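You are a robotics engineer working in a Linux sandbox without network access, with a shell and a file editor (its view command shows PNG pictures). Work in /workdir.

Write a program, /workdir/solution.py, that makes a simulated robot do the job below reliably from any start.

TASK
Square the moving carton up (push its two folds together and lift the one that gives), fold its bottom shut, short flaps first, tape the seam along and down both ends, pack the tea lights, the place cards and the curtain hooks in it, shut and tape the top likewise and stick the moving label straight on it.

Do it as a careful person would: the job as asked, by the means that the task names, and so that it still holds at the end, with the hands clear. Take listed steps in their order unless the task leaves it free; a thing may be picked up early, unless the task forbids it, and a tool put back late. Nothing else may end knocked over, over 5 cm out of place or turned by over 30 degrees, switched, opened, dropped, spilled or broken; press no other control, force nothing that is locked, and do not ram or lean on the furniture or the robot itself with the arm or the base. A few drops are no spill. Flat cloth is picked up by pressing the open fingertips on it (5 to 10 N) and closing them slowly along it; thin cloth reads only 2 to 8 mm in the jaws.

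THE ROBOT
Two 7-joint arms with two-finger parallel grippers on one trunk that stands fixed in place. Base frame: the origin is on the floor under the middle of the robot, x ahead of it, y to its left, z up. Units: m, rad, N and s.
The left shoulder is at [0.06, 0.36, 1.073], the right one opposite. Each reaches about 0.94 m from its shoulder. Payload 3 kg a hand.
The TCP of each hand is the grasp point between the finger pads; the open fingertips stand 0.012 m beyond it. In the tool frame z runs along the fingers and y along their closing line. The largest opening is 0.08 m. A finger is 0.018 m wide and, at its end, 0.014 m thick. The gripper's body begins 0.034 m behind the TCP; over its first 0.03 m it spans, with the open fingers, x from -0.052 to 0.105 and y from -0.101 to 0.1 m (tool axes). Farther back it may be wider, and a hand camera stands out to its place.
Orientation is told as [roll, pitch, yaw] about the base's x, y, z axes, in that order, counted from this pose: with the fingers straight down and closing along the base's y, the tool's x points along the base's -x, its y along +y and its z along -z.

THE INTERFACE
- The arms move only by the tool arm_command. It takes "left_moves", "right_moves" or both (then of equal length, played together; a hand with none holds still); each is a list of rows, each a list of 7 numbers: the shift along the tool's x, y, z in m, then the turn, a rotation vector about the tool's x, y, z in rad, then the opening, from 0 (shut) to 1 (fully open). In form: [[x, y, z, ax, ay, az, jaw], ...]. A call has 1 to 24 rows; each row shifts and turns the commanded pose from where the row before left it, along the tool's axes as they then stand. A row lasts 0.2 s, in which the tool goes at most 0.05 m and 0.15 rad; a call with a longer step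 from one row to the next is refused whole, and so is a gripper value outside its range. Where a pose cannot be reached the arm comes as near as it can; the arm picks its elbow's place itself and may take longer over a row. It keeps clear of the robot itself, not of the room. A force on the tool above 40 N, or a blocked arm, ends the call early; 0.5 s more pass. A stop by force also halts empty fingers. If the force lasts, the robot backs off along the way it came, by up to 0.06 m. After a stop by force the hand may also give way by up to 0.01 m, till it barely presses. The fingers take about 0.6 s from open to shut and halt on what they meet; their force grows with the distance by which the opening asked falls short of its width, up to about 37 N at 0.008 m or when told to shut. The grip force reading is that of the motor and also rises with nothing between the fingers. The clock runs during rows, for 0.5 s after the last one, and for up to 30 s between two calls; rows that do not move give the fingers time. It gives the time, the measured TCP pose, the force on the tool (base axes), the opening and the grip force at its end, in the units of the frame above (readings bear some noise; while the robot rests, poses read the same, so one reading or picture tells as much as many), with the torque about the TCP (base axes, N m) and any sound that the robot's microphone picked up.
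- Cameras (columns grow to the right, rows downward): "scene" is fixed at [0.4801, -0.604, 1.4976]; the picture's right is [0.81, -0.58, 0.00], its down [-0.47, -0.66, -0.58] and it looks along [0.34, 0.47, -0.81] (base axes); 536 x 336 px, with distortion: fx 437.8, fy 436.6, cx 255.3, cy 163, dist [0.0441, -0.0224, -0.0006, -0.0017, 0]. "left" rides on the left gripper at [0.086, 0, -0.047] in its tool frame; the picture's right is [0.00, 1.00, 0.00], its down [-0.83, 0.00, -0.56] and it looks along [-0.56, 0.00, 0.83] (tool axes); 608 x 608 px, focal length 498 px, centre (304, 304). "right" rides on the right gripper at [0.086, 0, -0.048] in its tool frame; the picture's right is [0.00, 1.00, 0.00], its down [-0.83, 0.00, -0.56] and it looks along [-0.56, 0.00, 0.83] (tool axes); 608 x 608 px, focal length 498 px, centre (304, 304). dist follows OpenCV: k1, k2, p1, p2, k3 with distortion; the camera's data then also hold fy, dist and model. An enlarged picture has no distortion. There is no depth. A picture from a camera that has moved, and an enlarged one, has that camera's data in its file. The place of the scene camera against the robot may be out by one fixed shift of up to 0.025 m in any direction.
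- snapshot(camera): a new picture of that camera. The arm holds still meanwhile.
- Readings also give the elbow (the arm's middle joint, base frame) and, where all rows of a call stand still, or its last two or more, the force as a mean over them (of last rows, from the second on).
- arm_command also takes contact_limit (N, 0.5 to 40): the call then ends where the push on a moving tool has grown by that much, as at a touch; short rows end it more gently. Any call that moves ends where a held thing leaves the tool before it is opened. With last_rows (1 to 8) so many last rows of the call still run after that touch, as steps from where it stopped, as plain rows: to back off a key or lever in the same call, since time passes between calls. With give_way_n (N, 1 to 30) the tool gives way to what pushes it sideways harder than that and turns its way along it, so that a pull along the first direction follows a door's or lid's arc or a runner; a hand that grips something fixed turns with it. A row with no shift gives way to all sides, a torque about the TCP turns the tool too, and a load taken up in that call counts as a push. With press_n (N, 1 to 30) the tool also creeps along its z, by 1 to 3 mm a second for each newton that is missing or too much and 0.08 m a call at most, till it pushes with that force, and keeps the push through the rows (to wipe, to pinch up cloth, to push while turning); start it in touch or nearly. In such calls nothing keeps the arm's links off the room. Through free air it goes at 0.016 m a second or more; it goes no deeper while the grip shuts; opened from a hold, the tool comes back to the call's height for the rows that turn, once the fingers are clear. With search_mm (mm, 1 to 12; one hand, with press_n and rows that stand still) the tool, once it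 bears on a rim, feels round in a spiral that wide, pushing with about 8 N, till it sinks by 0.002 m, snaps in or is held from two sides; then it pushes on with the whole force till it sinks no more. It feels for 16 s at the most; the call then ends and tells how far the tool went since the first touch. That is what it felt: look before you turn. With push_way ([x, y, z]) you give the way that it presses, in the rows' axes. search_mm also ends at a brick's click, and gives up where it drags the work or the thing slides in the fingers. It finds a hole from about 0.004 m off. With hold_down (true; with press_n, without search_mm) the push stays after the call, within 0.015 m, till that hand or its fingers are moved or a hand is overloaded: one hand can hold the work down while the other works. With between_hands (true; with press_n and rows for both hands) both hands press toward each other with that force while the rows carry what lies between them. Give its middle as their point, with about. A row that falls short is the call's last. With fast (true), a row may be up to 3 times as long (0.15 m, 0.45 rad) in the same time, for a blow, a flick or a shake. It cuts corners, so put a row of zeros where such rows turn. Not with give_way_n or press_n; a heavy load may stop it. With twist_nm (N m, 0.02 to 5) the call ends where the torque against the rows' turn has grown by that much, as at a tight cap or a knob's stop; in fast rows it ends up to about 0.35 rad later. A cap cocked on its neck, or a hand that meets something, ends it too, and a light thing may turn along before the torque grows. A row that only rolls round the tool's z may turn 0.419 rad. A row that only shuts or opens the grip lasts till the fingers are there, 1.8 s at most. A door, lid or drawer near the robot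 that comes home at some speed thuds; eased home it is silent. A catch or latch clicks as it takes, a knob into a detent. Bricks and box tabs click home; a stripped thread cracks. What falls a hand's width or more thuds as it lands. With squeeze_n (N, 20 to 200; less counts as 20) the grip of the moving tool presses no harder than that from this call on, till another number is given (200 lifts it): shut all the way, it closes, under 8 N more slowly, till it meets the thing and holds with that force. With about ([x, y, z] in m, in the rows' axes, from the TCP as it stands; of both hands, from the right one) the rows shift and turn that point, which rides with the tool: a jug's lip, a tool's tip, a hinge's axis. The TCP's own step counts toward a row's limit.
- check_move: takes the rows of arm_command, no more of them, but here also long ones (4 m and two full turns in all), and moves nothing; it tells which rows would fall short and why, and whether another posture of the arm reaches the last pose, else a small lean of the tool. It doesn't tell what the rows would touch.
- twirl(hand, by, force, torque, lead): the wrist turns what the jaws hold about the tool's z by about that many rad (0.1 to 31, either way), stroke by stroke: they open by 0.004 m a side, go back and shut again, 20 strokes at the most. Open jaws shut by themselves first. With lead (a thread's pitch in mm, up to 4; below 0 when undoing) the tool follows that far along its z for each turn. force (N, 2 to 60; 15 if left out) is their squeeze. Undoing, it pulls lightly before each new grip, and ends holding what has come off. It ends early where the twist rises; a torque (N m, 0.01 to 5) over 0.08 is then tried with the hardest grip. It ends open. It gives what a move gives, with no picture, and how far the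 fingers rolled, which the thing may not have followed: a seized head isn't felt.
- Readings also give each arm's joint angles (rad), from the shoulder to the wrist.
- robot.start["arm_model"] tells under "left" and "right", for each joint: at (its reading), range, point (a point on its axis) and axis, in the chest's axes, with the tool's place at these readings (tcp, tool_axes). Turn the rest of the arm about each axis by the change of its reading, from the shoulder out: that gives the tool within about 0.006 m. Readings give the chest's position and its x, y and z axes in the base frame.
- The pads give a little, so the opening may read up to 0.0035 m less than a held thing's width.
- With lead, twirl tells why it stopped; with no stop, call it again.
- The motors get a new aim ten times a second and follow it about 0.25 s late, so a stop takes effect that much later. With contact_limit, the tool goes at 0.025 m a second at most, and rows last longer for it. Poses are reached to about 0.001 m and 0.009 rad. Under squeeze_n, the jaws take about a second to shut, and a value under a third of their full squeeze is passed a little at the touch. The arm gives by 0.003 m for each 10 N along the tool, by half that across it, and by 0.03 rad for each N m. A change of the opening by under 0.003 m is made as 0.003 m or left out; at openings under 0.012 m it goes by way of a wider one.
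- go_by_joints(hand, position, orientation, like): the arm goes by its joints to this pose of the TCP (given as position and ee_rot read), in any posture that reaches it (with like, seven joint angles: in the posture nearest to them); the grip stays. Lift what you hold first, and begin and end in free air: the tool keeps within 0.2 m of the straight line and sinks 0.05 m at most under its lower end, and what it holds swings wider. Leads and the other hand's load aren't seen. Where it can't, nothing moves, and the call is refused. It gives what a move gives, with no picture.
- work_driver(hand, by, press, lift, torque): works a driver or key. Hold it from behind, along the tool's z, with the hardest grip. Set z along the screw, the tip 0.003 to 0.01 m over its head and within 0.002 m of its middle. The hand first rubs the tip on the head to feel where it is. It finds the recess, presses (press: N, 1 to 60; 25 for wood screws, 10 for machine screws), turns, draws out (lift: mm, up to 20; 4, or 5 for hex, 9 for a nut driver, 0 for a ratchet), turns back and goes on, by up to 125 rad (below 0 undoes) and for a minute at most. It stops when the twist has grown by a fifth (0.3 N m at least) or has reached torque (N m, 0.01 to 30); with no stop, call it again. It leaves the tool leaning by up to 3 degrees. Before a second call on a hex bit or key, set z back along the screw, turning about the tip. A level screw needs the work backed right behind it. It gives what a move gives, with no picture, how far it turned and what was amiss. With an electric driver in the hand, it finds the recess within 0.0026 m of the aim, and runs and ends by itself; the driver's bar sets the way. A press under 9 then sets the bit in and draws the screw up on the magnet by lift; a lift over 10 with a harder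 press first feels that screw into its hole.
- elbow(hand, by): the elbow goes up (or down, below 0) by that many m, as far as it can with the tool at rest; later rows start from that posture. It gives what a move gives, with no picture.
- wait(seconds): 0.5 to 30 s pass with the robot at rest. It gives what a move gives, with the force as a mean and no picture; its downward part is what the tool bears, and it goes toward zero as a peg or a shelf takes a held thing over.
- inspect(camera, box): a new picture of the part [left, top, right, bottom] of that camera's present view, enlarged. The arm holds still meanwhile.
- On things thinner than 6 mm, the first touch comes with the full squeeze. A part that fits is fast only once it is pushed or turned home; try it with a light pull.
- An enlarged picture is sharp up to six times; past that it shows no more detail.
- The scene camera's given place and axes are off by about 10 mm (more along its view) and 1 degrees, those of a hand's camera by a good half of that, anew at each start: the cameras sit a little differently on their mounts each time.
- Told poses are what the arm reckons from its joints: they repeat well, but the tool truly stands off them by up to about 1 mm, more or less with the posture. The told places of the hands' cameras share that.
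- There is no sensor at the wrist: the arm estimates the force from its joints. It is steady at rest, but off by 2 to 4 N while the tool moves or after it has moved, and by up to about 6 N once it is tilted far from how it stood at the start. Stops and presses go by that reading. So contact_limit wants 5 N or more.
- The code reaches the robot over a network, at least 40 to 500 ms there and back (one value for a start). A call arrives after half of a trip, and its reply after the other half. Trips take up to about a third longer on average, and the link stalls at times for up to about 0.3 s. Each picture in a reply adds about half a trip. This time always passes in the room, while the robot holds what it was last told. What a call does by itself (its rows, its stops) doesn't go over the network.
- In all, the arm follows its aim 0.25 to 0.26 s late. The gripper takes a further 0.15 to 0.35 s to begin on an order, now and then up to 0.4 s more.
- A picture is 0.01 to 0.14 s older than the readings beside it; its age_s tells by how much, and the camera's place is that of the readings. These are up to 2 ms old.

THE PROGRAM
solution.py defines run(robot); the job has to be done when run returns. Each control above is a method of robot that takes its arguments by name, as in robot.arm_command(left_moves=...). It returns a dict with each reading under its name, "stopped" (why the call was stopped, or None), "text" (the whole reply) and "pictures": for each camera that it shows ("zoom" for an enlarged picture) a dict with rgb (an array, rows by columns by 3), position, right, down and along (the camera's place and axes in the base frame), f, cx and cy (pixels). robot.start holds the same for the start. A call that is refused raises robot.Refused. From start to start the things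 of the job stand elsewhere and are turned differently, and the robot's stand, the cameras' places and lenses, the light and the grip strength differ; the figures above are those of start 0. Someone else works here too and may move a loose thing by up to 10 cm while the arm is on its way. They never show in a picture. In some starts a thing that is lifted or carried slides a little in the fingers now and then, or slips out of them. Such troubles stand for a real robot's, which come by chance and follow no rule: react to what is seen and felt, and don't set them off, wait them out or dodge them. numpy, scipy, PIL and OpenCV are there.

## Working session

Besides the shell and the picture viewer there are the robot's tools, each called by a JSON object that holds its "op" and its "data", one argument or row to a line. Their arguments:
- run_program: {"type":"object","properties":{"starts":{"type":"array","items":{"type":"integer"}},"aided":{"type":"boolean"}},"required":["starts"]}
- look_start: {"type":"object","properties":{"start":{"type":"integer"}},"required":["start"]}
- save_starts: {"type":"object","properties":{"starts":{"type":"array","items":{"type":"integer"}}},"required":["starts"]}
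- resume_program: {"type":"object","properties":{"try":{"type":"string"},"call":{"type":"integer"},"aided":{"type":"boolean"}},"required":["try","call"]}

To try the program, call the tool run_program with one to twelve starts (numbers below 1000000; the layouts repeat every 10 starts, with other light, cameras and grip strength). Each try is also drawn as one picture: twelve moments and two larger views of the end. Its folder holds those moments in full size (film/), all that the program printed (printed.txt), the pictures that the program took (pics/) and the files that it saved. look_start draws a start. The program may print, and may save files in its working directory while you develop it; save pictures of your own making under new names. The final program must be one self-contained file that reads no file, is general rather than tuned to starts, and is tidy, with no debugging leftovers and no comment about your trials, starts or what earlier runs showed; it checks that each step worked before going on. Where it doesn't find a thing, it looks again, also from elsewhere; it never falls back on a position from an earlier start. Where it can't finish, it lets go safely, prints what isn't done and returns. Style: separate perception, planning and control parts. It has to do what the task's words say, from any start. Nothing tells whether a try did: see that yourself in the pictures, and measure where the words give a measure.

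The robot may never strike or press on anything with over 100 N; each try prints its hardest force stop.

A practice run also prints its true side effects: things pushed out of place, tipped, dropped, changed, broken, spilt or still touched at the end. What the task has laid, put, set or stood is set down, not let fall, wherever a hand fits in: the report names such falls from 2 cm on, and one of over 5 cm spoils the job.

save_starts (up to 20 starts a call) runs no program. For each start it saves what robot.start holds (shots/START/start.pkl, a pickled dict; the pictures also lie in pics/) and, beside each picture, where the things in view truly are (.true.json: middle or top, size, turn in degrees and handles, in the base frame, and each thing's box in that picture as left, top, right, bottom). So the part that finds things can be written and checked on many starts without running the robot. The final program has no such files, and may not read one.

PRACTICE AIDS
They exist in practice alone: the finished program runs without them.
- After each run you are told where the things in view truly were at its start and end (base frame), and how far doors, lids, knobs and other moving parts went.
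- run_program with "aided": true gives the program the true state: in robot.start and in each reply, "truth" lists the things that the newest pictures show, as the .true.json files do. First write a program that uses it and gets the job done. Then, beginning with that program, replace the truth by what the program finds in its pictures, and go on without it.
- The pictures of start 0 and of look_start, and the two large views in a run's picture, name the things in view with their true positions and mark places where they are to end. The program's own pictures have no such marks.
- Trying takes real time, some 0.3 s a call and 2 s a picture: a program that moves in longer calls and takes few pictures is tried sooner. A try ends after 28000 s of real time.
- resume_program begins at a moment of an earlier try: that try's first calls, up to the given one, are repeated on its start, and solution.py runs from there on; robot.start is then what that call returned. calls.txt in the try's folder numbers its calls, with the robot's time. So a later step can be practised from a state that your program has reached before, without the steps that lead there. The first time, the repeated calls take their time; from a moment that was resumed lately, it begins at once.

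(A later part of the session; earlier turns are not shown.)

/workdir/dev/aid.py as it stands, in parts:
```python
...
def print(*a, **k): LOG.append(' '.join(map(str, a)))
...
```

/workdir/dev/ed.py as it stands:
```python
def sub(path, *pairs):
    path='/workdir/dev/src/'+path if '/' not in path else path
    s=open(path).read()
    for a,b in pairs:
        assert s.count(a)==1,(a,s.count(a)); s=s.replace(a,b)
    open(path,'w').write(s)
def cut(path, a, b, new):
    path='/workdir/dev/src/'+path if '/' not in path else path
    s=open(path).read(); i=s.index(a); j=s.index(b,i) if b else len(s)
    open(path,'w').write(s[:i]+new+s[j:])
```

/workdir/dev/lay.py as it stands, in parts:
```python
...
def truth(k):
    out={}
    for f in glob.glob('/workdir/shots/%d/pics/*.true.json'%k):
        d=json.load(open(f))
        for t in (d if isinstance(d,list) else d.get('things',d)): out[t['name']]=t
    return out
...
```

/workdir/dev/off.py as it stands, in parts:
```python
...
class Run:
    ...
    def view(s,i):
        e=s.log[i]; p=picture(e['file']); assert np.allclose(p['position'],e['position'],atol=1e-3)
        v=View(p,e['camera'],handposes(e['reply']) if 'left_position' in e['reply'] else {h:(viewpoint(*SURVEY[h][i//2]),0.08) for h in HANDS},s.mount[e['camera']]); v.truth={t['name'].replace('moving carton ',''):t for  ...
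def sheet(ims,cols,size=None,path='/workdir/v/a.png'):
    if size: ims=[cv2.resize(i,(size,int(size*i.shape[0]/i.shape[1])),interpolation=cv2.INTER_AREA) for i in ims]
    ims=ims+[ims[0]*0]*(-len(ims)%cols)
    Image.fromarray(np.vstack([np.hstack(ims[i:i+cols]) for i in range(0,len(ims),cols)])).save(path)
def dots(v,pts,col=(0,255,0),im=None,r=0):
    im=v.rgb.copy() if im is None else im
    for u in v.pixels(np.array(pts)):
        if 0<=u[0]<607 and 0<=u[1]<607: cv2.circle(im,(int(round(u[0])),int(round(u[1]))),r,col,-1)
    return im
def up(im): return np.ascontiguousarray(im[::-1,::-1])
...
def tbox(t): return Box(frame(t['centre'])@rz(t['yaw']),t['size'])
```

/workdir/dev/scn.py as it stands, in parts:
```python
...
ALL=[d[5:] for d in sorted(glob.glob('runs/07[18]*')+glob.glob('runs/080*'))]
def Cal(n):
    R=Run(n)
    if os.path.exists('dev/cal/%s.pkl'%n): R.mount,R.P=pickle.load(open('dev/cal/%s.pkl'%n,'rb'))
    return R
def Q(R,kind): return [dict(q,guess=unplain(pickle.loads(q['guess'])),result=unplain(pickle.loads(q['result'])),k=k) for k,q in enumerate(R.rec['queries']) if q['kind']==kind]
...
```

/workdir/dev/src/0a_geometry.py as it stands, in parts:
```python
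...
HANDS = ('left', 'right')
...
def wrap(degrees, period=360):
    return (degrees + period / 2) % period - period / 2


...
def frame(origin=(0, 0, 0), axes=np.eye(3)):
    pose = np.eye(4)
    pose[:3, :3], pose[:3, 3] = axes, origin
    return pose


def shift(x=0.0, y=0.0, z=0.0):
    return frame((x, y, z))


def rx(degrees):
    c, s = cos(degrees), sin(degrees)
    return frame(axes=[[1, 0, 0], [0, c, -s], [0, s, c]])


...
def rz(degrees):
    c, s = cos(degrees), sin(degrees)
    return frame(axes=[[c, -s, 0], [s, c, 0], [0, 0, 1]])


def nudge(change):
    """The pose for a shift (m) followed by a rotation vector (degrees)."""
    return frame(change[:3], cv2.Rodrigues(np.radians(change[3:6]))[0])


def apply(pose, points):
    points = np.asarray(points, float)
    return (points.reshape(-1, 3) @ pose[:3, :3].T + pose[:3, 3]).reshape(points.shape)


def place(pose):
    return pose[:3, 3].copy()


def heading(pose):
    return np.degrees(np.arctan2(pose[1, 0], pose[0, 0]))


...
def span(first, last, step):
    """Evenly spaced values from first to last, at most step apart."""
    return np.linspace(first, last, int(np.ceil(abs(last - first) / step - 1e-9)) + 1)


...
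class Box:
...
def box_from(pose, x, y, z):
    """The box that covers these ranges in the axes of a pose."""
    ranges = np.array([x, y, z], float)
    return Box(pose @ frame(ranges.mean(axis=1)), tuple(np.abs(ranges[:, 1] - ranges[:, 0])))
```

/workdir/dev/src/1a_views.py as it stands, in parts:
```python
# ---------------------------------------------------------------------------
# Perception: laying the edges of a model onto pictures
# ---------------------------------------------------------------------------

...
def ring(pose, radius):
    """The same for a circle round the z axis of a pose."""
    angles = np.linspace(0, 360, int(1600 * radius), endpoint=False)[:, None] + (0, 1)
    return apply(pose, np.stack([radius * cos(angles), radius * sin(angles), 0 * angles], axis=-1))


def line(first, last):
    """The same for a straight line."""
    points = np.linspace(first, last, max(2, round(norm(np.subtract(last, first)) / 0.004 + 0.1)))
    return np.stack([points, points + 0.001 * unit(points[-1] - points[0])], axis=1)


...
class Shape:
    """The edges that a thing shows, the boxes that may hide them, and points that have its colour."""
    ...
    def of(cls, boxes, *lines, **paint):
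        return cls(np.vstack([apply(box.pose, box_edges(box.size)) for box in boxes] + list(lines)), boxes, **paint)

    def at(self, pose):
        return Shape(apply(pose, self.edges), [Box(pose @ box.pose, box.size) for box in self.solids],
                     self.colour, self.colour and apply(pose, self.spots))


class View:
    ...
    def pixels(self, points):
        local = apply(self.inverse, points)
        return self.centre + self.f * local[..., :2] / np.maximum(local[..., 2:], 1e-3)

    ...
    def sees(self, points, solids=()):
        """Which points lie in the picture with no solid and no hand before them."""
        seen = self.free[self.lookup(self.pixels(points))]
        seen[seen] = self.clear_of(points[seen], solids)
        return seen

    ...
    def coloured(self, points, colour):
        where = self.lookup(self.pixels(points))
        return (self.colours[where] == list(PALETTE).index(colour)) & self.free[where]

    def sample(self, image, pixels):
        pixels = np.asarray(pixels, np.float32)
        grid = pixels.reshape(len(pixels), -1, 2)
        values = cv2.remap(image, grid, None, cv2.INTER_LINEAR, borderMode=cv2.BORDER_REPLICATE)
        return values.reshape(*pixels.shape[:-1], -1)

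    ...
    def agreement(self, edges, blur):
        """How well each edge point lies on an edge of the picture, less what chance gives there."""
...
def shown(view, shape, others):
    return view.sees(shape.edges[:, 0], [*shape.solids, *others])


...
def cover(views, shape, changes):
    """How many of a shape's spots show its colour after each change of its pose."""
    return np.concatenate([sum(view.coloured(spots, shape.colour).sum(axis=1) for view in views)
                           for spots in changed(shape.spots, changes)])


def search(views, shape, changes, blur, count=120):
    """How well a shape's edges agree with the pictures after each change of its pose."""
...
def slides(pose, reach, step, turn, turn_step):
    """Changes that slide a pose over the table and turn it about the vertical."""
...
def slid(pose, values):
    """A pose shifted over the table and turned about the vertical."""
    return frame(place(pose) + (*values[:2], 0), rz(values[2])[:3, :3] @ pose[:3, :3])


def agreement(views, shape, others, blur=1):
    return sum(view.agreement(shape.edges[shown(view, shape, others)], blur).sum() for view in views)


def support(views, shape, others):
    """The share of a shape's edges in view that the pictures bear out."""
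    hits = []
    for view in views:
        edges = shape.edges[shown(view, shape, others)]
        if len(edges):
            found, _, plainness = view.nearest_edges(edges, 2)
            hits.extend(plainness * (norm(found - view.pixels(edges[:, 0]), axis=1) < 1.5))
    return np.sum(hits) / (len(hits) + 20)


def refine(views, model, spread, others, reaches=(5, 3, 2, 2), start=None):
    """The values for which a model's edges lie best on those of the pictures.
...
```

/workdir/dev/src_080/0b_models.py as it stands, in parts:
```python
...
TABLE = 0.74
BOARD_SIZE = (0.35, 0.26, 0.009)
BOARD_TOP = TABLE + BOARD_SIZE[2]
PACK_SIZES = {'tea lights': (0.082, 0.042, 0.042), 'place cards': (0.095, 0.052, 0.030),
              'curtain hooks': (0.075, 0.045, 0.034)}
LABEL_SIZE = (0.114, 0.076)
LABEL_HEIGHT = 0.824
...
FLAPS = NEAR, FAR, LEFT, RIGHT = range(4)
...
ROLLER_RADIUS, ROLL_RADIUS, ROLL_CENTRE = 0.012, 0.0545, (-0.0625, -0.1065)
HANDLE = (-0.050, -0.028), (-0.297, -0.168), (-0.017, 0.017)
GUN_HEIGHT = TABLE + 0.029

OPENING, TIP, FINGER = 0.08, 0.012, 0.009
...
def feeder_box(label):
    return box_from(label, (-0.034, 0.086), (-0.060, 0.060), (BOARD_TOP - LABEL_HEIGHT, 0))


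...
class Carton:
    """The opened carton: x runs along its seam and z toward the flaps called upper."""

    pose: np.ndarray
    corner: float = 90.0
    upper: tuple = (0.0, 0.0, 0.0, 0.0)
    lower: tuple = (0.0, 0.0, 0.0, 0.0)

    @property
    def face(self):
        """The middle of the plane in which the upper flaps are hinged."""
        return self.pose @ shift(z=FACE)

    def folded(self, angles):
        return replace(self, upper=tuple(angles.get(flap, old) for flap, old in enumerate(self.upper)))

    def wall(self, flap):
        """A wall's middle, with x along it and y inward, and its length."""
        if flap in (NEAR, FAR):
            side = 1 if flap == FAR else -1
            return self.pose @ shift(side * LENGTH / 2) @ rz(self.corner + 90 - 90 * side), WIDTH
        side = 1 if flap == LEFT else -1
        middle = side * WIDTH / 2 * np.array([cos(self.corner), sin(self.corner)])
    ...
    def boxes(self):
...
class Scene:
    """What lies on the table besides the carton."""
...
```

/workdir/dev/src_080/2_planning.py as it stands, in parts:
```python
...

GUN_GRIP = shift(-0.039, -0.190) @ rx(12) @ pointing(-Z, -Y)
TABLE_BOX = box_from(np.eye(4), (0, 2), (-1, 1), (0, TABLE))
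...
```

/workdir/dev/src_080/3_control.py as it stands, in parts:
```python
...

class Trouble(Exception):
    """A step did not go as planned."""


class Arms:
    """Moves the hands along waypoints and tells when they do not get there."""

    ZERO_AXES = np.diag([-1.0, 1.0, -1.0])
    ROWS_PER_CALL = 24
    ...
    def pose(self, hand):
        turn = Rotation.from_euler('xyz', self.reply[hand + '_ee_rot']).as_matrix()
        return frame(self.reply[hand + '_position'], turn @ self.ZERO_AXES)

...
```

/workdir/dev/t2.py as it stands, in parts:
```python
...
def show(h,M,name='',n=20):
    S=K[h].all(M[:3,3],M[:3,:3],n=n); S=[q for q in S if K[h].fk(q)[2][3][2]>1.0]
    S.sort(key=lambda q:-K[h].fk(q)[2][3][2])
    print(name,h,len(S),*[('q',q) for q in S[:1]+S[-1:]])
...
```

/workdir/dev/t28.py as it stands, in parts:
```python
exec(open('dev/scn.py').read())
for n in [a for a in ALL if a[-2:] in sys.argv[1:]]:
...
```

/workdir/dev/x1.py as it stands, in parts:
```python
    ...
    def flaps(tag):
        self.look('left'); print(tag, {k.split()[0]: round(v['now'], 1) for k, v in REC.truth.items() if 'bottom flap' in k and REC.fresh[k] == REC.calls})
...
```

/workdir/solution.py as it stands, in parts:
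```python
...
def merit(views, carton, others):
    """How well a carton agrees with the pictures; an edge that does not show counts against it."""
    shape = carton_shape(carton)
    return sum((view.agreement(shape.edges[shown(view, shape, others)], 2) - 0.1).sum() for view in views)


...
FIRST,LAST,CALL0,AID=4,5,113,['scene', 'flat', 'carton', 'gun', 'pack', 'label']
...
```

View /workdir/v/a.png

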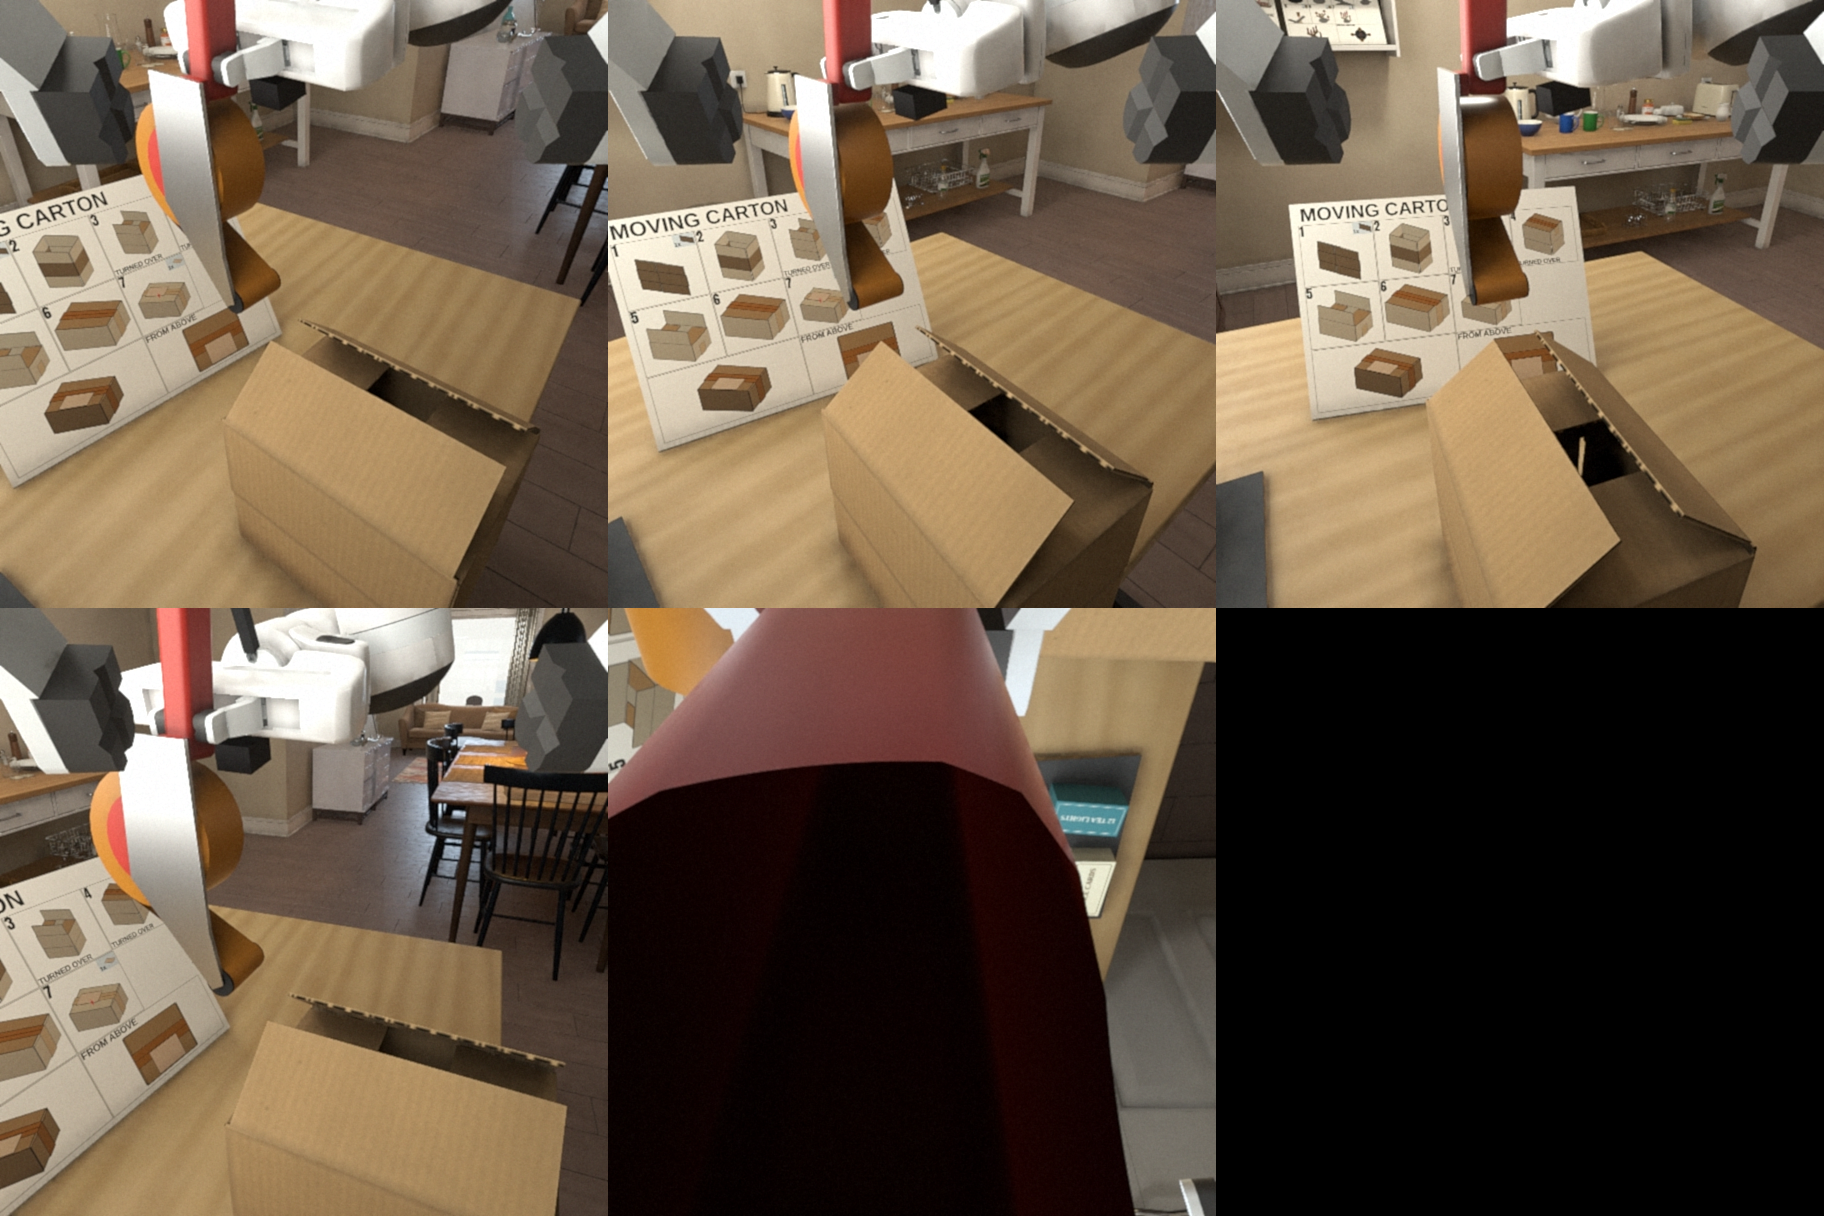

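```bash
cd /workdir; python3 - <<'E'
exec(open('dev/scn.py').read())
R=Run('081'); R.mount=pickle.load(open('dev/cal/080_start50.pkl','rb'))[0]; ims=[]
for q in [Q(R,'gun')[k] for k in (4,1)]:
    v=R.view(q['views'][0]); G=q['result']
    xs=np.arange(-0.13,0.03,0.00025); ys=np.arange(-0.22,0.03,0.00025); P=np.stack([*np.meshgrid(xs,ys),np.full((len(ys),len(xs)),-0.029)],-1)
    im=cv2.remap(v.rgb,v.pixels(apply(G,P)).astype(np.float32),None,cv2.INTER_CUBIC)
    for k in range(0,len(xs),40): 
        im[::4,k]=(0,255,0); 
        if k%80==0: cv2.putText(im,'%d'%round(xs[k]*1000),(k,12),0,0.4,(0,255,255),1)
    for k in range(0,len(ys),40): im[k,::4]=(0,255,0); cv2.putText(im,'%d'%round(ys[k]*1000),(0,k),0,0.4,(0,255,255),1)
    ims.append(im)
sheet(ims,2)
E
```

```text
(no output)
```

View /workdir/v/a.png

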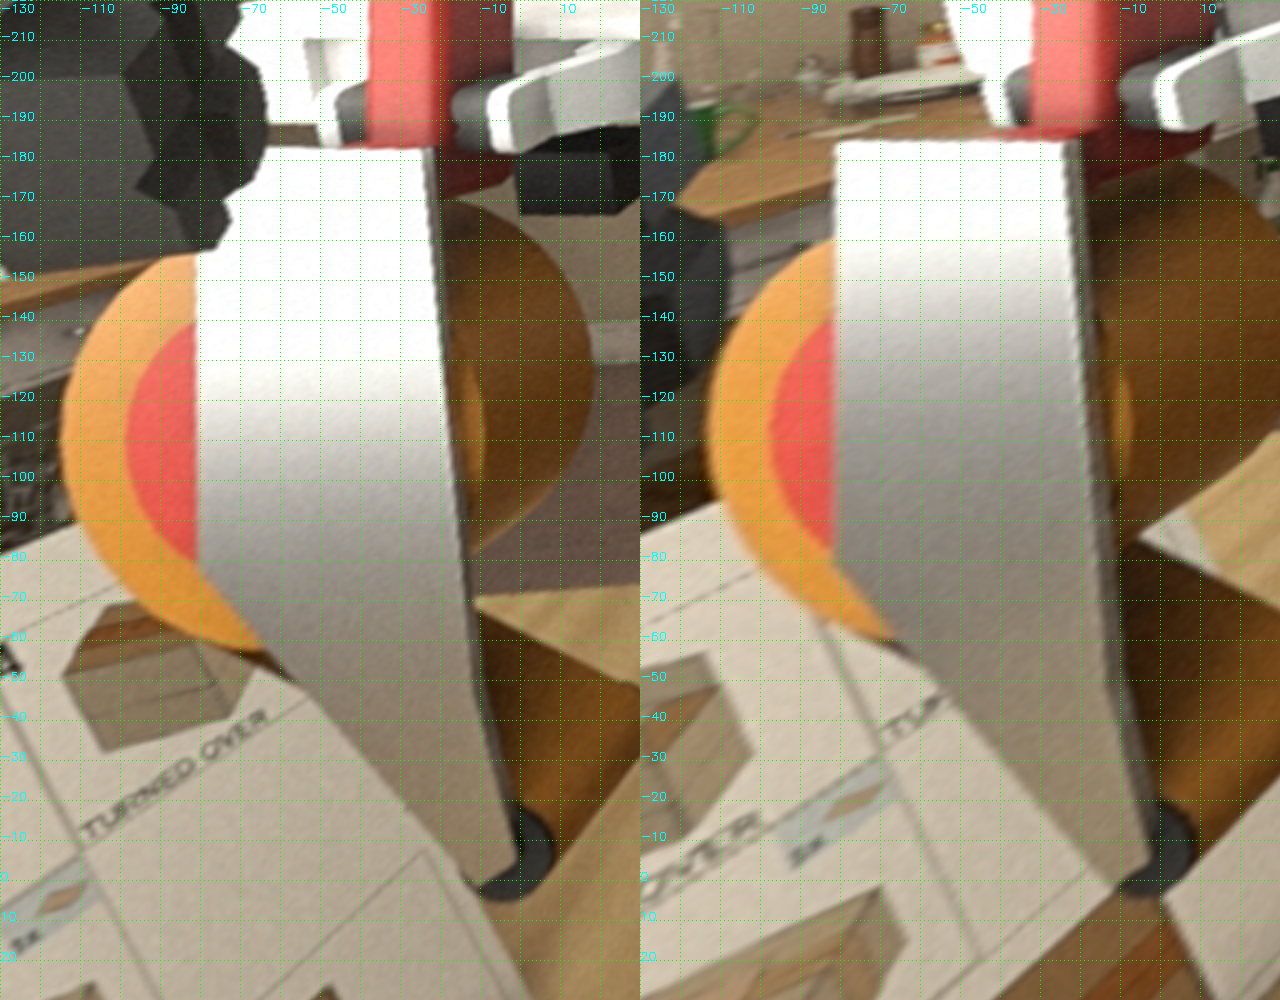

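```bash
cd /workdir; cat > dev/src/1b_finders.py <<'E'
# ---------------------------------------------------------------------------
# Perception: how the cameras sit on the hands
# ---------------------------------------------------------------------------

MOUNT_SPREAD = np.tile([0.005, 0.005, 0.007, 0.5, 0.5, 0.5], 2)


def remount(views, values):
    """Give the views the mounts that six values for each hand's camera stand for."""
    mounts = {hand: nudge(values[6 * index:][:6]) for index, hand in enumerate(HANDS)}
    for view in views:
        view.remount(mounts[view.hand])
    return mounts


def matched_rays(views):
    """For each pair of views, the rays of the features that both show."""
    sift, features, pairs = cv2.SIFT_create(2500, contrastThreshold=0.015), [], []
    for view in views:
        points, traits = sift.detectAndCompute(cv2.cvtColor(view.rgb, cv2.COLOR_RGB2GRAY), None)
        if len(points) > 2:
            features.append((view, view.rays([point.pt for point in points]), traits))
    for (first, first_rays, first_traits), (second, second_rays, second_traits) in itertools.combinations(features, 2):
        matches = cv2.BFMatcher().knnMatch(first_traits, second_traits, k=2)
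        index = np.array([(a.queryIdx, a.trainIdx) for a, b in matches if a.distance < 0.75 * b.distance])
        if len(index):
            pairs.append((first, second, first_rays[index[:, 0]], second_rays[index[:, 1]]))
    return pairs


def mounts_by_features(views):
    """How far each camera sits off its told place: its rays must meet those of the other views."""
    def misses(scaled, pairs):
        remount(views, scaled * MOUNT_SPREAD)
        for first, second, first_rays, second_rays in pairs:
            rays = first_rays @ first.pose[:3, :3].T, second_rays @ second.pose[:3, :3].T
            normals = np.cross(second.eye - first.eye, rays)
            yield first.f * np.sum(normals[0] * rays[1], axis=1) / np.hypot(*norm(normals, axis=2))

    def residuals(scaled, pairs):
        return np.concatenate([miss / np.sqrt(max(len(miss) / 20, 1)) for miss in misses(scaled, pairs)] + [scaled])

    matches, scaled = matched_rays(views), np.zeros(12)
    for gate in (20, 6, 2.5, 2):
        pairs = [(first, second, first_rays[abs(miss) < gate], second_rays[abs(miss) < gate])
                 for (first, second, first_rays, second_rays), miss in zip(matches, misses(scaled, matches))]
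        scaled = least_squares(residuals, scaled, args=(pairs,), loss='soft_l1', f_scale=gate / 4).x
    return scaled * MOUNT_SPREAD


def mounts_by_edges(views, rough, poses, others):
    """The mounts with which all pictures of the things at these poses agree best."""
    def model(values):
        remount(views, values)
        shapes = [SHAPES[name].at(slid(poses[name], change)) for name, change in zip(poses, values[12:].reshape(-1, 3))]
        return Shape(np.vstack([shape.edges for shape in shapes]), [box for shape in shapes for box in shape.solids])

    spread = [*MOUNT_SPREAD, *(0.01, 0.01, 3) * len(poses)]
    return refine(views, model, spread, others, (8, 6, 4, 3, 2, 2), np.append(rough, np.zeros(3 * len(poses))))[:12]


# ---------------------------------------------------------------------------
# Perception: finding the things
# ---------------------------------------------------------------------------

class NotSeen(Trouble):
    """The pictures do not show a thing."""


def grid(xs, ys, z):
    return np.array([(x, y, z) for x in xs for y in ys])


def outline(*corners):
    return np.vstack([line(*ends) for ends in itertools.pairwise(corners)])


def block_shape(size, colour):
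    spots = grid(np.linspace(-0.42, 0.42, 4), (-0.36, 0.36), 0.5) * size
    return Shape.of([Box(np.eye(4), size)], colour=colour, spots=spots)


def gun_shapes():
    """The tape gun from the side of its roll, and from the side of its steel plate."""
    hub = shift(*ROLL_CENTRE)
    handle = box_from(np.eye(4), *(np.add(ends, (0.001, -0.001)) for ends in HANDLE))
    rim, core = (ring(hub @ shift(z=0.024), radius) for radius in (ROLL_RADIUS, 0.038))
    spots = np.vstack([grid([place(handle.pose)[0]], (-0.18, -0.215, -0.25, -0.285), 0.017),
                       apply(hub, grid((-0.02, 0.02), (-0.02, 0.02), 0.024))])
    roll_side = Shape.of([handle], rim, core, ring(hub @ shift(z=0.029), 0.014), ring(shift(z=0.025), ROLLER_RADIUS),
                         colour='red', spots=spots)
    plate = outline(*[(x, y, -0.029) for x, y in PLATE + PLATE[:1]])
    beside_plate = np.vstack([rim, core]) * (1, 1, -1)
    return roll_side, Shape.of([handle], plate, beside_plate[beside_plate[:, 0, 0] < PLATE[0][0] - 0.004],
                               rim[rim[:, 0, 0] > ROLL_CENTRE[0] + 0.025])


def flat_shape():
    """The outline of the flat carton's upper layer: a short and a long wall, each with two flaps."""
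    lines = []
    for body, reach, fold, flap, slit, low in ((0.047, 0.128, 0.1913, 0.1875, 0.0329, 0.0065),
                                               (0.051, 0.132, -0.1913, -0.1875, 0.0277, 0.0112)):
        corners = np.array([(body, flap, low), (reach, flap, low), (reach, slit, 0.012), (body, slit, 0.012)])
        lines += [line((-body, fold, low), (body, fold, low)), outline(*corners), outline(*corners * (-1, 1, 1))]
    return Shape.of([], *lines)


SHAPES = {'board': block_shape(BOARD_SIZE, 'dark'), 'label': block_shape((*LABEL_SIZE, 0.0004), 'white'),
          'flat carton': flat_shape(), **dict(zip(('tape gun', 'held gun'), gun_shapes())),
          **{name: block_shape(size, PACK_COLOURS[name]) for name, size in PACK_SIZES.items()}}


def candidates(views, shape, pose, reach, turn, count):
    """The likeliest poses of a shape that has slid over the table from a pose."""
    placed, size = shape.at(pose), norm(np.ptp(shape.edges[:, 0], axis=0)) / 2
    blur = 3 if size < 0.1 else 6 if reach > 0.05 else 4
    step = 0.0015 * blur * min(1, max(norm(view.eye - place(pose)) for view in views) / 0.3)
    changes = slides(pose, reach, step, turn, np.degrees(1.3 * step / size))
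    if shape.colour:
        counts = cover(views, placed, changes)
        changes = changes[np.argsort(-counts)[:min(8000 // len(views), np.sum(counts >= 0.6 * counts.max()))]]
    scores, poses = search(views, placed, changes, blur), changes @ pose
    ends = poses[:, :3, 3] + size * np.array([1, -1])[:, None, None] * poses[:, :3, 0]
    for _ in range(count):
        best = np.argmax(scores)
        yield poses[best]
        scores[norm(ends - ends[:, best, None], axis=-1).max(axis=0) < 3 * step] = -np.inf


def fit(views, shape, pose, others):
    return slid(pose, refine(views, lambda values: shape.at(slid(pose, values)), (0.01, 0.01, 5), others, (8, 6, 4, 2, 2)))


def require(views, name, shape, others, least=0.5):
    """Make sure that the pictures bear out a shape's edges and its colour."""
    share = support(views, shape, others)
    if shape.colour:
        hits = [view.coloured(shape.spots, shape.colour)[view.sees(shape.spots, others)] for view in views]
        share *= min(1, 2 * sum(map(np.sum, hits)) / max(sum(map(len, hits)), 3))
    if share < least:
        raise NotSeen(f'the {name} is not to be seen')


def find(views, name, guess, reach, turn, others=(), shape=None):
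    """The pose of a thing that lies within some distance and angle of a guess."""
    shape = shape or SHAPES[name]
    fits = [fit(views, shape, rough, others) for rough in candidates(views, shape, guess, reach, turn, 4)]
    best = max(fits, key=lambda pose: merit(views, shape.at(pose), others, 1))
    require(views, name, shape.at(best), others)
    return best


def find_table_edge(views, beyond):
    xs = span(beyond - 0.15, beyond - 0.004, 0.002)
    edge = Shape.of([], line((0, -0.5, TABLE), (0, 0.35, TABLE)))
    return xs[np.argmax(search(views, edge, np.array([shift(x) for x in xs]), 3))]


def find_all(views):
    """The cameras' mounts, the scene and the flat carton."""
    rough = mounts_by_features(views)
    remount(views, rough)
    board = find(views, 'board', shift(0.8, 0.15, BOARD_TOP - BOARD_SIZE[2] / 2), 0.2, 25)
    label = find(views, 'label', board @ shift(0.08, 0, LABEL_HEIGHT - board[2, 3]), 0.1, 25)
    others = [feeder_box(label)]
    poses = {'board': board, 'label': label,
             'tape gun': find(views, 'tape gun', shift(0.9, -0.5, GUN_HEIGHT) @ rz(-90), 0.22, 55),
             'flat carton': find(views, 'flat carton', shift(0.75, -0.2, TABLE), 0.16, 22)}
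    for name, size in PACK_SIZES.items():
        poses[name] = find(views, name, board @ shift(-0.06, 0, (BOARD_SIZE[2] + size[2]) / 2), 0.17, 90, others)
    mounts = remount(views, mounts_by_edges(views, rough, poses, others))
    poses = {name: fit(views, SHAPES[name], pose, others) for name, pose in poses.items()}
    nearest = min(SHAPES[name].at(poses[name]).edges[..., 0].min() for name in ('board', 'flat carton'))
    scene = Scene(find_table_edge(views, nearest), Box(poses['board'], BOARD_SIZE), poses['label'], poses['tape gun'],
                  {name: Box(poses[name], size) for name, size in PACK_SIZES.items()})
    return mounts, scene, poses['flat carton']


def find_held_gun(views, guess):
    """The pose of the gun in the hand, which may have slid or swung between the jaws."""
    def slipped(values):
        return guess @ shift(*GRIP_SPOT) @ frame(values[:3]) @ rx(values[3]) @ inv(shift(*GRIP_SPOT))

    shape = SHAPES['held gun']
    trials = np.array(list(itertools.product([0], span(-0.03, 0.03, 0.004), span(-0.012, 0.012, 0.004), span(-20, 20, 1.5))))
    scores = search(views, shape.at(guess), np.array([slipped(values) for values in trials]) @ inv(guess), 3)
    values = refine(views, lambda values: shape.at(slipped(values)), (0.001, 0.02, 0.004, 10), (), (6, 4, 3, 2, 2),
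                    trials[np.argmax(scores)])
    require(views, 'tape gun', shape.at(slipped(values)), (), 0.4)
    return slipped(values * (0, 1, 1, 1))


def fit_carton(views, carton, reaches):
    def changed_by(values):
        return Carton(slid(carton.pose, values), carton.corner + values[3], tuple(carton.upper + values[4:]), carton.lower)

    spread = [0.01, 0.01, 5, 3] + [6 if flap in carton.loose_flaps else 0.01 for flap in FLAPS]
    return changed_by(refine(views, lambda values: Shape.of(changed_by(values).boxes()), spread, (), reaches))


def find_carton(views, guess):
    """The carton near a guess; two views also tell a flap that stands quite otherwise."""
    def worth(trial):
        return merit(views, Shape.of(trial.boxes()), (), 2)

    shape = Shape.of(replace(guess, pose=np.eye(4)).boxes())
    poses = [*candidates(views, shape, guess.pose, 0.025, 10, 1), *candidates(views, shape, guess.pose, 0.12, 30, 2)]
    carton = max((fit_carton(views, replace(guess, pose=pose), (8, 6, 4)) for pose in poses), key=worth)
    if len(views) > 1:
        carton = max([carton] + [fit_carton(views, replace(carton, corner=carton.corner + change), (6, 4, 3))
                                 for change in (-5, 5)], key=worth)
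        for flap in FLAPS[::-1]:
            if flap in carton.loose_flaps:
                other = max((carton.folded({flap: angle}) for angle in span(-40, 84, 4)), key=worth)
                carton = other if worth(other) > worth(carton) + 5 else carton
    carton = fit_carton(views, carton, (4, 3, 2, 2))
    require(views, 'carton', Shape.of(carton.boxes()), (), 0.38)
    return carton
E
python3 - <<'E'
exec(open('dev/ed.py').read())
sub('0a_geometry.py',('''# ---------------------------------------------------------------------------
# Geometry
''','''
class Trouble(Exception):
    """A step did not go as planned."""


# ---------------------------------------------------------------------------
# Geometry
'''))
sub('3_control.py',('''class Trouble(Exception):
    """A step did not go as planned."""
''','''class Slipped(Trouble):
    """A held thing left the fingers."""
'''))
sub('0b_models.py',("LABEL_SIZE =","PACK_COLOURS = {'tea lights': 'teal', 'place cards': 'white', 'curtain hooks': 'yellow'}\nLABEL_SIZE ="),
("GUN_HEIGHT = TABLE + 0.029\n","PLATE = (-0.081, -0.078), (-0.081, -0.184), (-0.024, -0.184), (-0.013, -0.050), (-0.002, -0.005), (-0.012, 0.001)\nGRIP_SPOT, GUN_HEIGHT = (-0.039, -0.190), TABLE + 0.029\n"),
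('''    def folded(self, angles):''','''    @property
    def loose_flaps(self):
        """The upper flaps that are neither pressed flat nor caught under a long one."""
        free = FLAPS if max(self.upper[LEFT:]) < 25 else (LEFT, RIGHT)
        return [flap for flap in free if self.upper[flap] < 89]

    def folded(self, angles):'''))
sub('2_planning.py',("shift(-0.039, -0.190) @ rx(12)","shift(*GRIP_SPOT) @ rx(12)"))
cut('1a_views.py','def agreement(views, shape','def support','''def merit(views, shape, others, blur):
    """How well a shape agrees with the pictures; an edge that does not show counts against it."""
    return sum((view.agreement(shape.edges[shown(view, shape, others)], blur) - 0.1).sum() for view in views)


''')
E
cat > dev/t31.py <<'E'
exec(open('dev/scn.py').read())
_req=require; LAST=[]
def require(views,name,shape,others,least=0.5):
    s=support(views,shape,others); c=1
    if shape.colour:
        hits=[view.coloured(shape.spots, shape.colour)[view.sees(shape.spots, others)] for view in views]; c=sum(map(np.sum,hits))/max(sum(map(len,hits)),3)
    LAST[:]=[s,c]
def e2(a,b,at=(0,0,0),per=360): d=apply(inv(b)@a,at)-at; return np.array([d[0]*1000,d[1]*1000,wrap(heading(a)-heading(b),per)])
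if 't31' in sys.argv[0]:
  import collections; D=collections.defaultdict(list)
  def note(k,n,e,t0):
    D[k].append([*e,*LAST,time.time()-t0])
    if max(abs(e[:2]))>3.5 or abs(e[2])>2 or LAST[0]<0.58 or LAST[1]<0.6: print(' ',k,n,np.round(e,1),np.round(LAST,2))
  for n in ALL[int(sys.argv[1])::2]:
    R=Cal(n); S=Q(R,'scene')[0]['result']; o=[feeder_box(S.label)]
    for q in Q(R,'flat')[1:]:
        V=[R.view(i) for i in q['views']]; t=time.time(); note('flat',(n[-2:],q['k']),e2(find(V,'flat carton',q['guess'],0.12,20),q['result']),t)
    for q in Q(R,'gun'):
        if q['carried']: continue
        V=[R.view(i) for i in q['views']]; t=time.time(); note('gun',(n[-2:],q['k']),e2(find(V,'tape gun',q['guess'],0.12,30),q['result'],(*GRIP_SPOT,0)),t)
    for q in Q(R,'label'):
        V=[R.view(i) for i in q['views']]; t=time.time(); note('label',(n[-2:],q['k']),e2(find(V,'label',q['guess'],0.1,25),q['result']),t)
    for q in Q(R,'pack'):
        V=[R.view(i) for i in q['views']]; t=time.time(); note('hover',(n[-2:],q['k'],q['name']),e2(find(V,q['name'],q['guess'].pose,0.06,20,o),q['result'].pose,per=180),t)
        i=q['views'][0]+1
        if n[:3]!='071' and i<len(R.log) and R.log[i]['camera']==V[0].hand:
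            v=R.view(i); t=time.time()
            if q['name'] in v.truth: note('inhand',(n[-2:],q['k'],q['name']),e2(find([v],q['name'],q['result'].pose,0.012,4,o),tbox(v.truth[q['name']]).pose,per=180),t)
  for k,a in D.items(): a=np.array(a); print(k,len(a),'median',np.round(np.median(a,0),2),'sd',np.round(a.std(0)[:3],2),'min',np.round(a.min(0)[3:5],2))
E
export OMP_NUM_THREADS=1 OPENBLAS_NUM_THREADS=1; python3 dev/t31.py 0 > /tmp/o1 2>&1 & python3 dev/t31.py 1 > /tmp/o2 2>&1; wait; cat /tmp/o1 /tmp/o2 | tr -s ' '
```

```text
 flat ('30', 2) [-3.7 0.2 0.3] [0.62 1. ]
 hover ('32', 20, 'tea lights') [ 5.5 -0.9 -0.1] [0.7 1. ]
 hover ('38', 25, 'curtain hooks') [-1. -0. -0.5] [0.55 1. ]
 flat ('40', 2) [-3.7 -0.2 0.4] [0.48 1. ]
 flat ('40', 4) [-3.9 -0.3 0.4] [0.48 1. ]
 flat ('40', 5) [-4.7 -0.8 -0.6] [0.51 1. ]
 inhand ('42', 20, 'tea lights') [ 14.2 -20.3 86.3] [0.22 0.5 ]
 flat ('46', 2) [-1.2 0.7 0.2] [0.57 1. ]
 flat ('46', 4) [-5.8 -0.1 -0.4] [0.54 1. ]
 flat ('48', 2) [-4.3 0.8 0.1] [0.62 1. ]
 flat ('48', 4) [-4.5 0.9 0.1] [0.63 1. ]
 gun ('48', 3) [-0.6 -0.5 2.1] [0.66 1. ]
 hover ('48', 21, 'tea lights') [-1.1 -1. -0.7] [0.57 1. ]
 hover ('48', 25, 'curtain hooks') [26.9 0.3 -0.9] [0.44 0. ]
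 hover ('48', 26, 'curtain hooks') [-5.1 2.5 -0.1] [0.29 0. ]
 flat ('50', 4) [-3.4 1.3 0.3] [0.58 1. ]
 inhand ('50', 21, 'tea lights') [-0.9 0.2 -0.4] [0.4 0.67]
 inhand ('50', 23, 'place cards') [-0.9 -1.3 -0.3] [0.45 0.83]
 inhand ('50', 26, 'curtain hooks') [-1. -1. 0.9] [0.41 0.67]
 flat ('53', 2) [-1.8 1.9 0.8] [0.57 1. ]
 flat ('53', 4) [-1.6 1.5 -1.4] [0.58 1. ]
 hover ('53', 20, 'tea lights') [ 1.3 -0.5 0.1] [0.56 1. ]
 inhand ('53', 20, 'tea lights') [-4.8 2.8 0.2] [0.28 1. ]
 hover ('53', 22, 'tea lights') [ 0.1 -0.5 0.2] [0.5 1. ]
 inhand ('53', 22, 'tea lights') [-0.2 -0.6 -0.2] [0.32 1. ]
 inhand ('53', 26, 'curtain hooks') [ 3. -0.7 0.9] [0.55 0.57]
 hover ('53', 27, 'curtain hooks') [ 0.4 -0.5 0.2] [0.45 0.88]
 inhand ('53', 27, 'curtain hooks') [ 0.5 -1.2 -0.3] [0.38 0.5 ]
 flat ('55', 2) [-0.6 1.3 1. ] [0.57 1. ]
 flat ('55', 4) [-0.7 1.2 1. ] [0.56 1. ]
 gun ('55', 14) [-1.9 1. 2.5] [0.71 1. ]
 hover ('55', 20, 'tea lights') [ 0.9 -3.1 0. ] [0.42 1. ]
 inhand ('55', 20, 'tea lights') [-1.3 -5.3 -0.7] [0.31 1. ]
 inhand ('55', 22, 'tea lights') [ 0.8 2.3 -0.2] [0.36 1. ]
 hover ('55', 24, 'place cards') [ 1.8 -1.1 -0. ] [0.49 1. ]
 inhand ('55', 24, 'place cards') [-23.5 -14.4 -1.2] [0.16 0.5 ]
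 hover ('55', 25, 'place cards') [54.5 1.9 -0.2] [0.25 0.5 ]
 gun ('58', 3) [-0.8 -0.4 2.2] [0.65 1. ]
 hover ('58', 21, 'tea lights') [-0.8 -0.2 -0.4] [0.49 1. ]
 inhand ('58', 21, 'tea lights') [-59.4 -9. 7.4] [0.2 0. ]
 inhand ('58', 23, 'place cards') [-2.6 3.4 -0.4] [0.56 0.8 ]
flat 46 median [-0.63 0.21 0.04 0.67 1. 0.59] sd [1.83 0.76 0.46] min [0.48 1. ]
gun 22 median [-1.67 -0.68 0.97 0.72 1. 0.19] sd [1.33 0.77 0.56] min [0.63 0.88]
hover 34 median [ 0.04 -0.53 -0.22 0.65 1. 0.16] sd [10.3 1.23 0.27] min [0.25 0. ]
label 4 median [-0.11 0.68 -0.34 0.65 0.94 0.17] sd [0.59 0.48 0.22] min [0.58 0.75]
inhand 16 median [-0.54 -0.76 -0.19 0.39 0.73 0.13] sd [15.75 6.3 20.89] min [0.16 0. ]
 flat ('31', 2) [-5.3 0.3 0.2] [0.58 1. ]
 flat ('31', 3) [-5.5 0.6 0.4] [0.58 1. ]
 flat ('33', 2) [-2.3 2. -1.6] [0.49 1. ]
 flat ('33', 3) [-39.7 1.6 -0.9] [0.46 1. ]
 flat ('33', 4) [-40.7 -1.4 1.2] [0.38 1. ]
 flat ('33', 5) [-5.2 0.6 0.1] [0.53 1. ]
 hover ('33', 20, 'tea lights') [ 0.7 -0. -0.3] [0.55 1. ]
 flat ('39', 2) [-40.6 0.8 0. ] [0.44 1. ]
 gun ('41', 14) [ 3.2 -0.1 2.9] [0.63 1. ]
 hover ('41', 20, 'tea lights') [ 0.1 -1.8 0.3] [0.54 1. ]
 inhand ('41', 20, 'tea lights') [ 0.6 -20. 86.9] [0.21 0.5 ]
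 hover ('41', 22, 'tea lights') [-0.4 -1.3 0.4] [0.55 1. ]
 hover ('41', 26, 'curtain hooks') [ 0.8 -2.9 0.1] [0.38 0.88]
 flat ('43', 2) [-3.9 -0.8 -0.1] [0.58 1. ]
 flat ('43', 4) [-3.8 -0.8 -0.1] [0.59 1. ]
 inhand ('43', 20, 'tea lights') [-12.1 35.6 78. ] [0.26 0.25]
 inhand ('45', 20, 'tea lights') [-28.3 22.1 85.2] [0.08 0.33]
 hover ('45', 22, 'tea lights') [1.4 0.6 0. ] [0.53 1. ]
 label ('47', 39) [-1.4 0.6 -0.1] [0.51 1. ]
 inhand ('47', 20, 'tea lights') [ 23.7 -20.9 -73.5] [0.19 0.5 ]
 hover ('47', 24, 'place cards') [ 0.6 0.7 -0. ] [0.55 1. ]
 flat ('49', 2) [-40. -2. -0.] [0.44 1. ]
 flat ('49', 4) [-40. -1.9 0. ] [0.42 1. ]
 flat ('49', 5) [-60.6 -2.1 -0.1] [0.36 1. ]
 gun ('49', 14) [-0.3 -0.2 2.6] [0.68 1. ]
 flat ('51', 2) [-4. -0.1 -0.1] [0.61 1. ]
 flat ('51', 4) [-3.8 0. -0.1] [0.61 1. ]
 gun ('51', 3) [ 2.8 -0.1 2.5] [0.71 1. ]
 gun ('51', 14) [ 2.5 -1. 2.3] [0.71 1. ]
 inhand ('51', 20, 'tea lights') [ 1.5 -0.4 0.3] [0.5 0.67]
 hover ('51', 22, 'tea lights') [-0.6 -2.4 0.3] [0.4 1. ]
 inhand ('51', 22, 'tea lights') [-0.8 -3.2 0.2] [0.38 1. ]
 inhand ('51', 24, 'place cards') [-0.8 -4.7 0.5] [0.4 0.8]
 hover ('51', 26, 'curtain hooks') [-0.4 -1.6 -0. ] [0.49 1. ]
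 inhand ('51', 26, 'curtain hooks') [-0. -3.3 -3.1] [0.45 0.4 ]
 hover ('51', 27, 'curtain hooks') [-0.2 -3.3 0.1] [0.59 0.25]
 inhand ('51', 27, 'curtain hooks') [-0.2 0.6 -0.5] [0.29 0. ]
 inhand ('54', 20, 'tea lights') [ 0.2 -0.2 0.2] [0.52 0.33]
 inhand ('54', 22, 'tea lights') [ 0.5 -2.3 -2.5] [0.28 1. ]
 hover ('54', 23, 'tea lights') [-1. 1.7 0.4] [0.56 1. ]
 inhand ('54', 23, 'tea lights') [-1.6 2.9 1.1] [0.33 1. ]
 hover ('54', 25, 'place cards') [ 2.5 -1.7 0.8] [0.51 1. ]
 inhand ('54', 25, 'place cards') [ 2.7 0.9 -0.1] [0.53 1. ]
 inhand ('54', 27, 'curtain hooks') [ 1.3 -1.4 0.5] [0.51 0. ]
 hover ('54', 28, 'curtain hooks') [ 3.1 -0.1 0.5] [0.55 1. ]
 inhand ('54', 28, 'curtain hooks') [5. 0.6 0.1] [0.33 1. ]
 flat ('56', 4) [-3. 2.3 -1.8] [0.54 1. ]
flat 41 median [-1.39 0.05 -0.05 0.72 1. 0.59] sd [15.32 1.03 0.5 ] min [0.36 1. ]
gun 22 median [-0.11 -0.57 1.47 0.74 1. 0.19] sd [1.44 0.86 0.54] min [0.63 0.88]
hover 38 median [ 0.21 -0.18 0.21 0.66 1. 0.17] sd [1.18 1.21 0.24] min [0.38 0.25]
inhand 15 median [ 0.17 -0.43 0.24 0.33 0.5 0.13] sd [10.13 13.3 40.26] min [0.08 0. ]
label 2 median [ 0.1 -0.48 -0.06 0.66 0.94 0.18] sd [1.5 1.09 0.01] min [0.51 0.88]
```

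```bash
cd /workdir; python3 - <<'E'
exec(open('dev/scn.py').read())
import collections; D=collections.defaultdict(list); ims=[]
for n in ALL:
    R=Cal(n)
    for q in Q(R,'pack'):
        for j in (0,1)[:1+(n[:3]=='080')]:
            v=R.view(q['views'][0]+j); p=SHAPES[q['name']].at(q['result'].pose).spots; s=v.sees(p)
            if s.sum()>2:
                c=np.median(v.sample(v.rgb,v.pixels(p[s])),axis=0)+5.; D[q['name'],j].append([np.log(c[0]/c[1]),np.log(c[2]/c[1]),c[1]])
        if (n[-2:],q['k']) in (('48',25),('48',26),('55',25),('51',27),('32',20),('51',22)): v=R.view(q['views'][0]); ims.append(up(dots(v,SHAPES[q['name']].at(q['result'].pose).edges[:,0],r=1)))
for n,a in D.items():
    a=np.array(a); print(n,len(a),*[np.round(np.percentile(a[:,k],[0,10,50,90,100]),2) for k in range(3)])
sheet(ims,3,500)
E
```

```text
Traceback (most recent call last):
  File "<stdin>", line 7, in <module>
  File "<string>", line 22, in view
IndexError: list index out of range
```

```bash
cd /workdir; python3 - <<'E'
exec(open('dev/scn.py').read())
import collections; D=collections.defaultdict(list); ims=[]
for n in ALL:
    R=Cal(n)
    for q in Q(R,'pack'):
        for j in (0,1)[:1+(n[:3]=='080')]:
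            if q['views'][0]+j>=len(R.log): continue
            v=R.view(q['views'][0]+j); p=SHAPES[q['name']].at(q['result'].pose).spots; s=v.sees(p)
            if s.sum()>2:
                c=np.median(v.sample(v.rgb,v.pixels(p[s])),axis=0)+5.; D[q['name'],j].append([np.log(c[0]/c[1]),np.log(c[2]/c[1]),c[1]])
        if (n[-2:],q['k']) in (('48',25),('48',26),('55',25),('51',27),('32',20),('51',22)): v=R.view(q['views'][0]); ims.append(up(dots(v,SHAPES[q['name']].at(q['result'].pose).edges[:,0],r=1)))
for n,a in D.items():
    a=np.array(a); print(n,len(a),*[np.round(np.percentile(a[:,k],[0,10,50,90,100]),2) for k in range(3)])
sheet(ims,3,500)
E
```

```text
('tea lights', 0) 30 [-0.63 -0.57 -0.46 -0.39 -0.2 ] [-0.01  0.01  0.04  0.07  0.11] [125.   127.3  144.   164.95 185.  ]
('place cards', 0) 17 [0.   0.01 0.04 0.08 0.12] [-0.19 -0.17 -0.14 -0.11 -0.06] [193.  199.2 227.5 253.1 260. ]
('curtain hooks', 0) 25 [0.16 0.19 0.21 0.24 0.26] [-1.08 -1.05 -1.03 -0.95 -0.88] [134.5 166.2 183.  200.3 211.5]
('place cards', 1) 6 [0.01 0.02 0.06 0.11 0.13] [-0.19 -0.18 -0.15 -0.1  -0.1 ] [ 79.   129.5  196.25 218.25 231.  ]
('curtain hooks', 1) 6 [0.17 0.17 0.21 0.26 0.3 ] [-1.02 -0.95 -0.83 -0.61 -0.45] [121.5  126.   157.75 198.25 200.5 ]
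('tea lights', 1) 3 [-0.6  -0.57 -0.41 -0.25 -0.21] [-0.01  0.    0.05  0.1   0.11] [ 71.   76.   96.  105.2 107.5]
```

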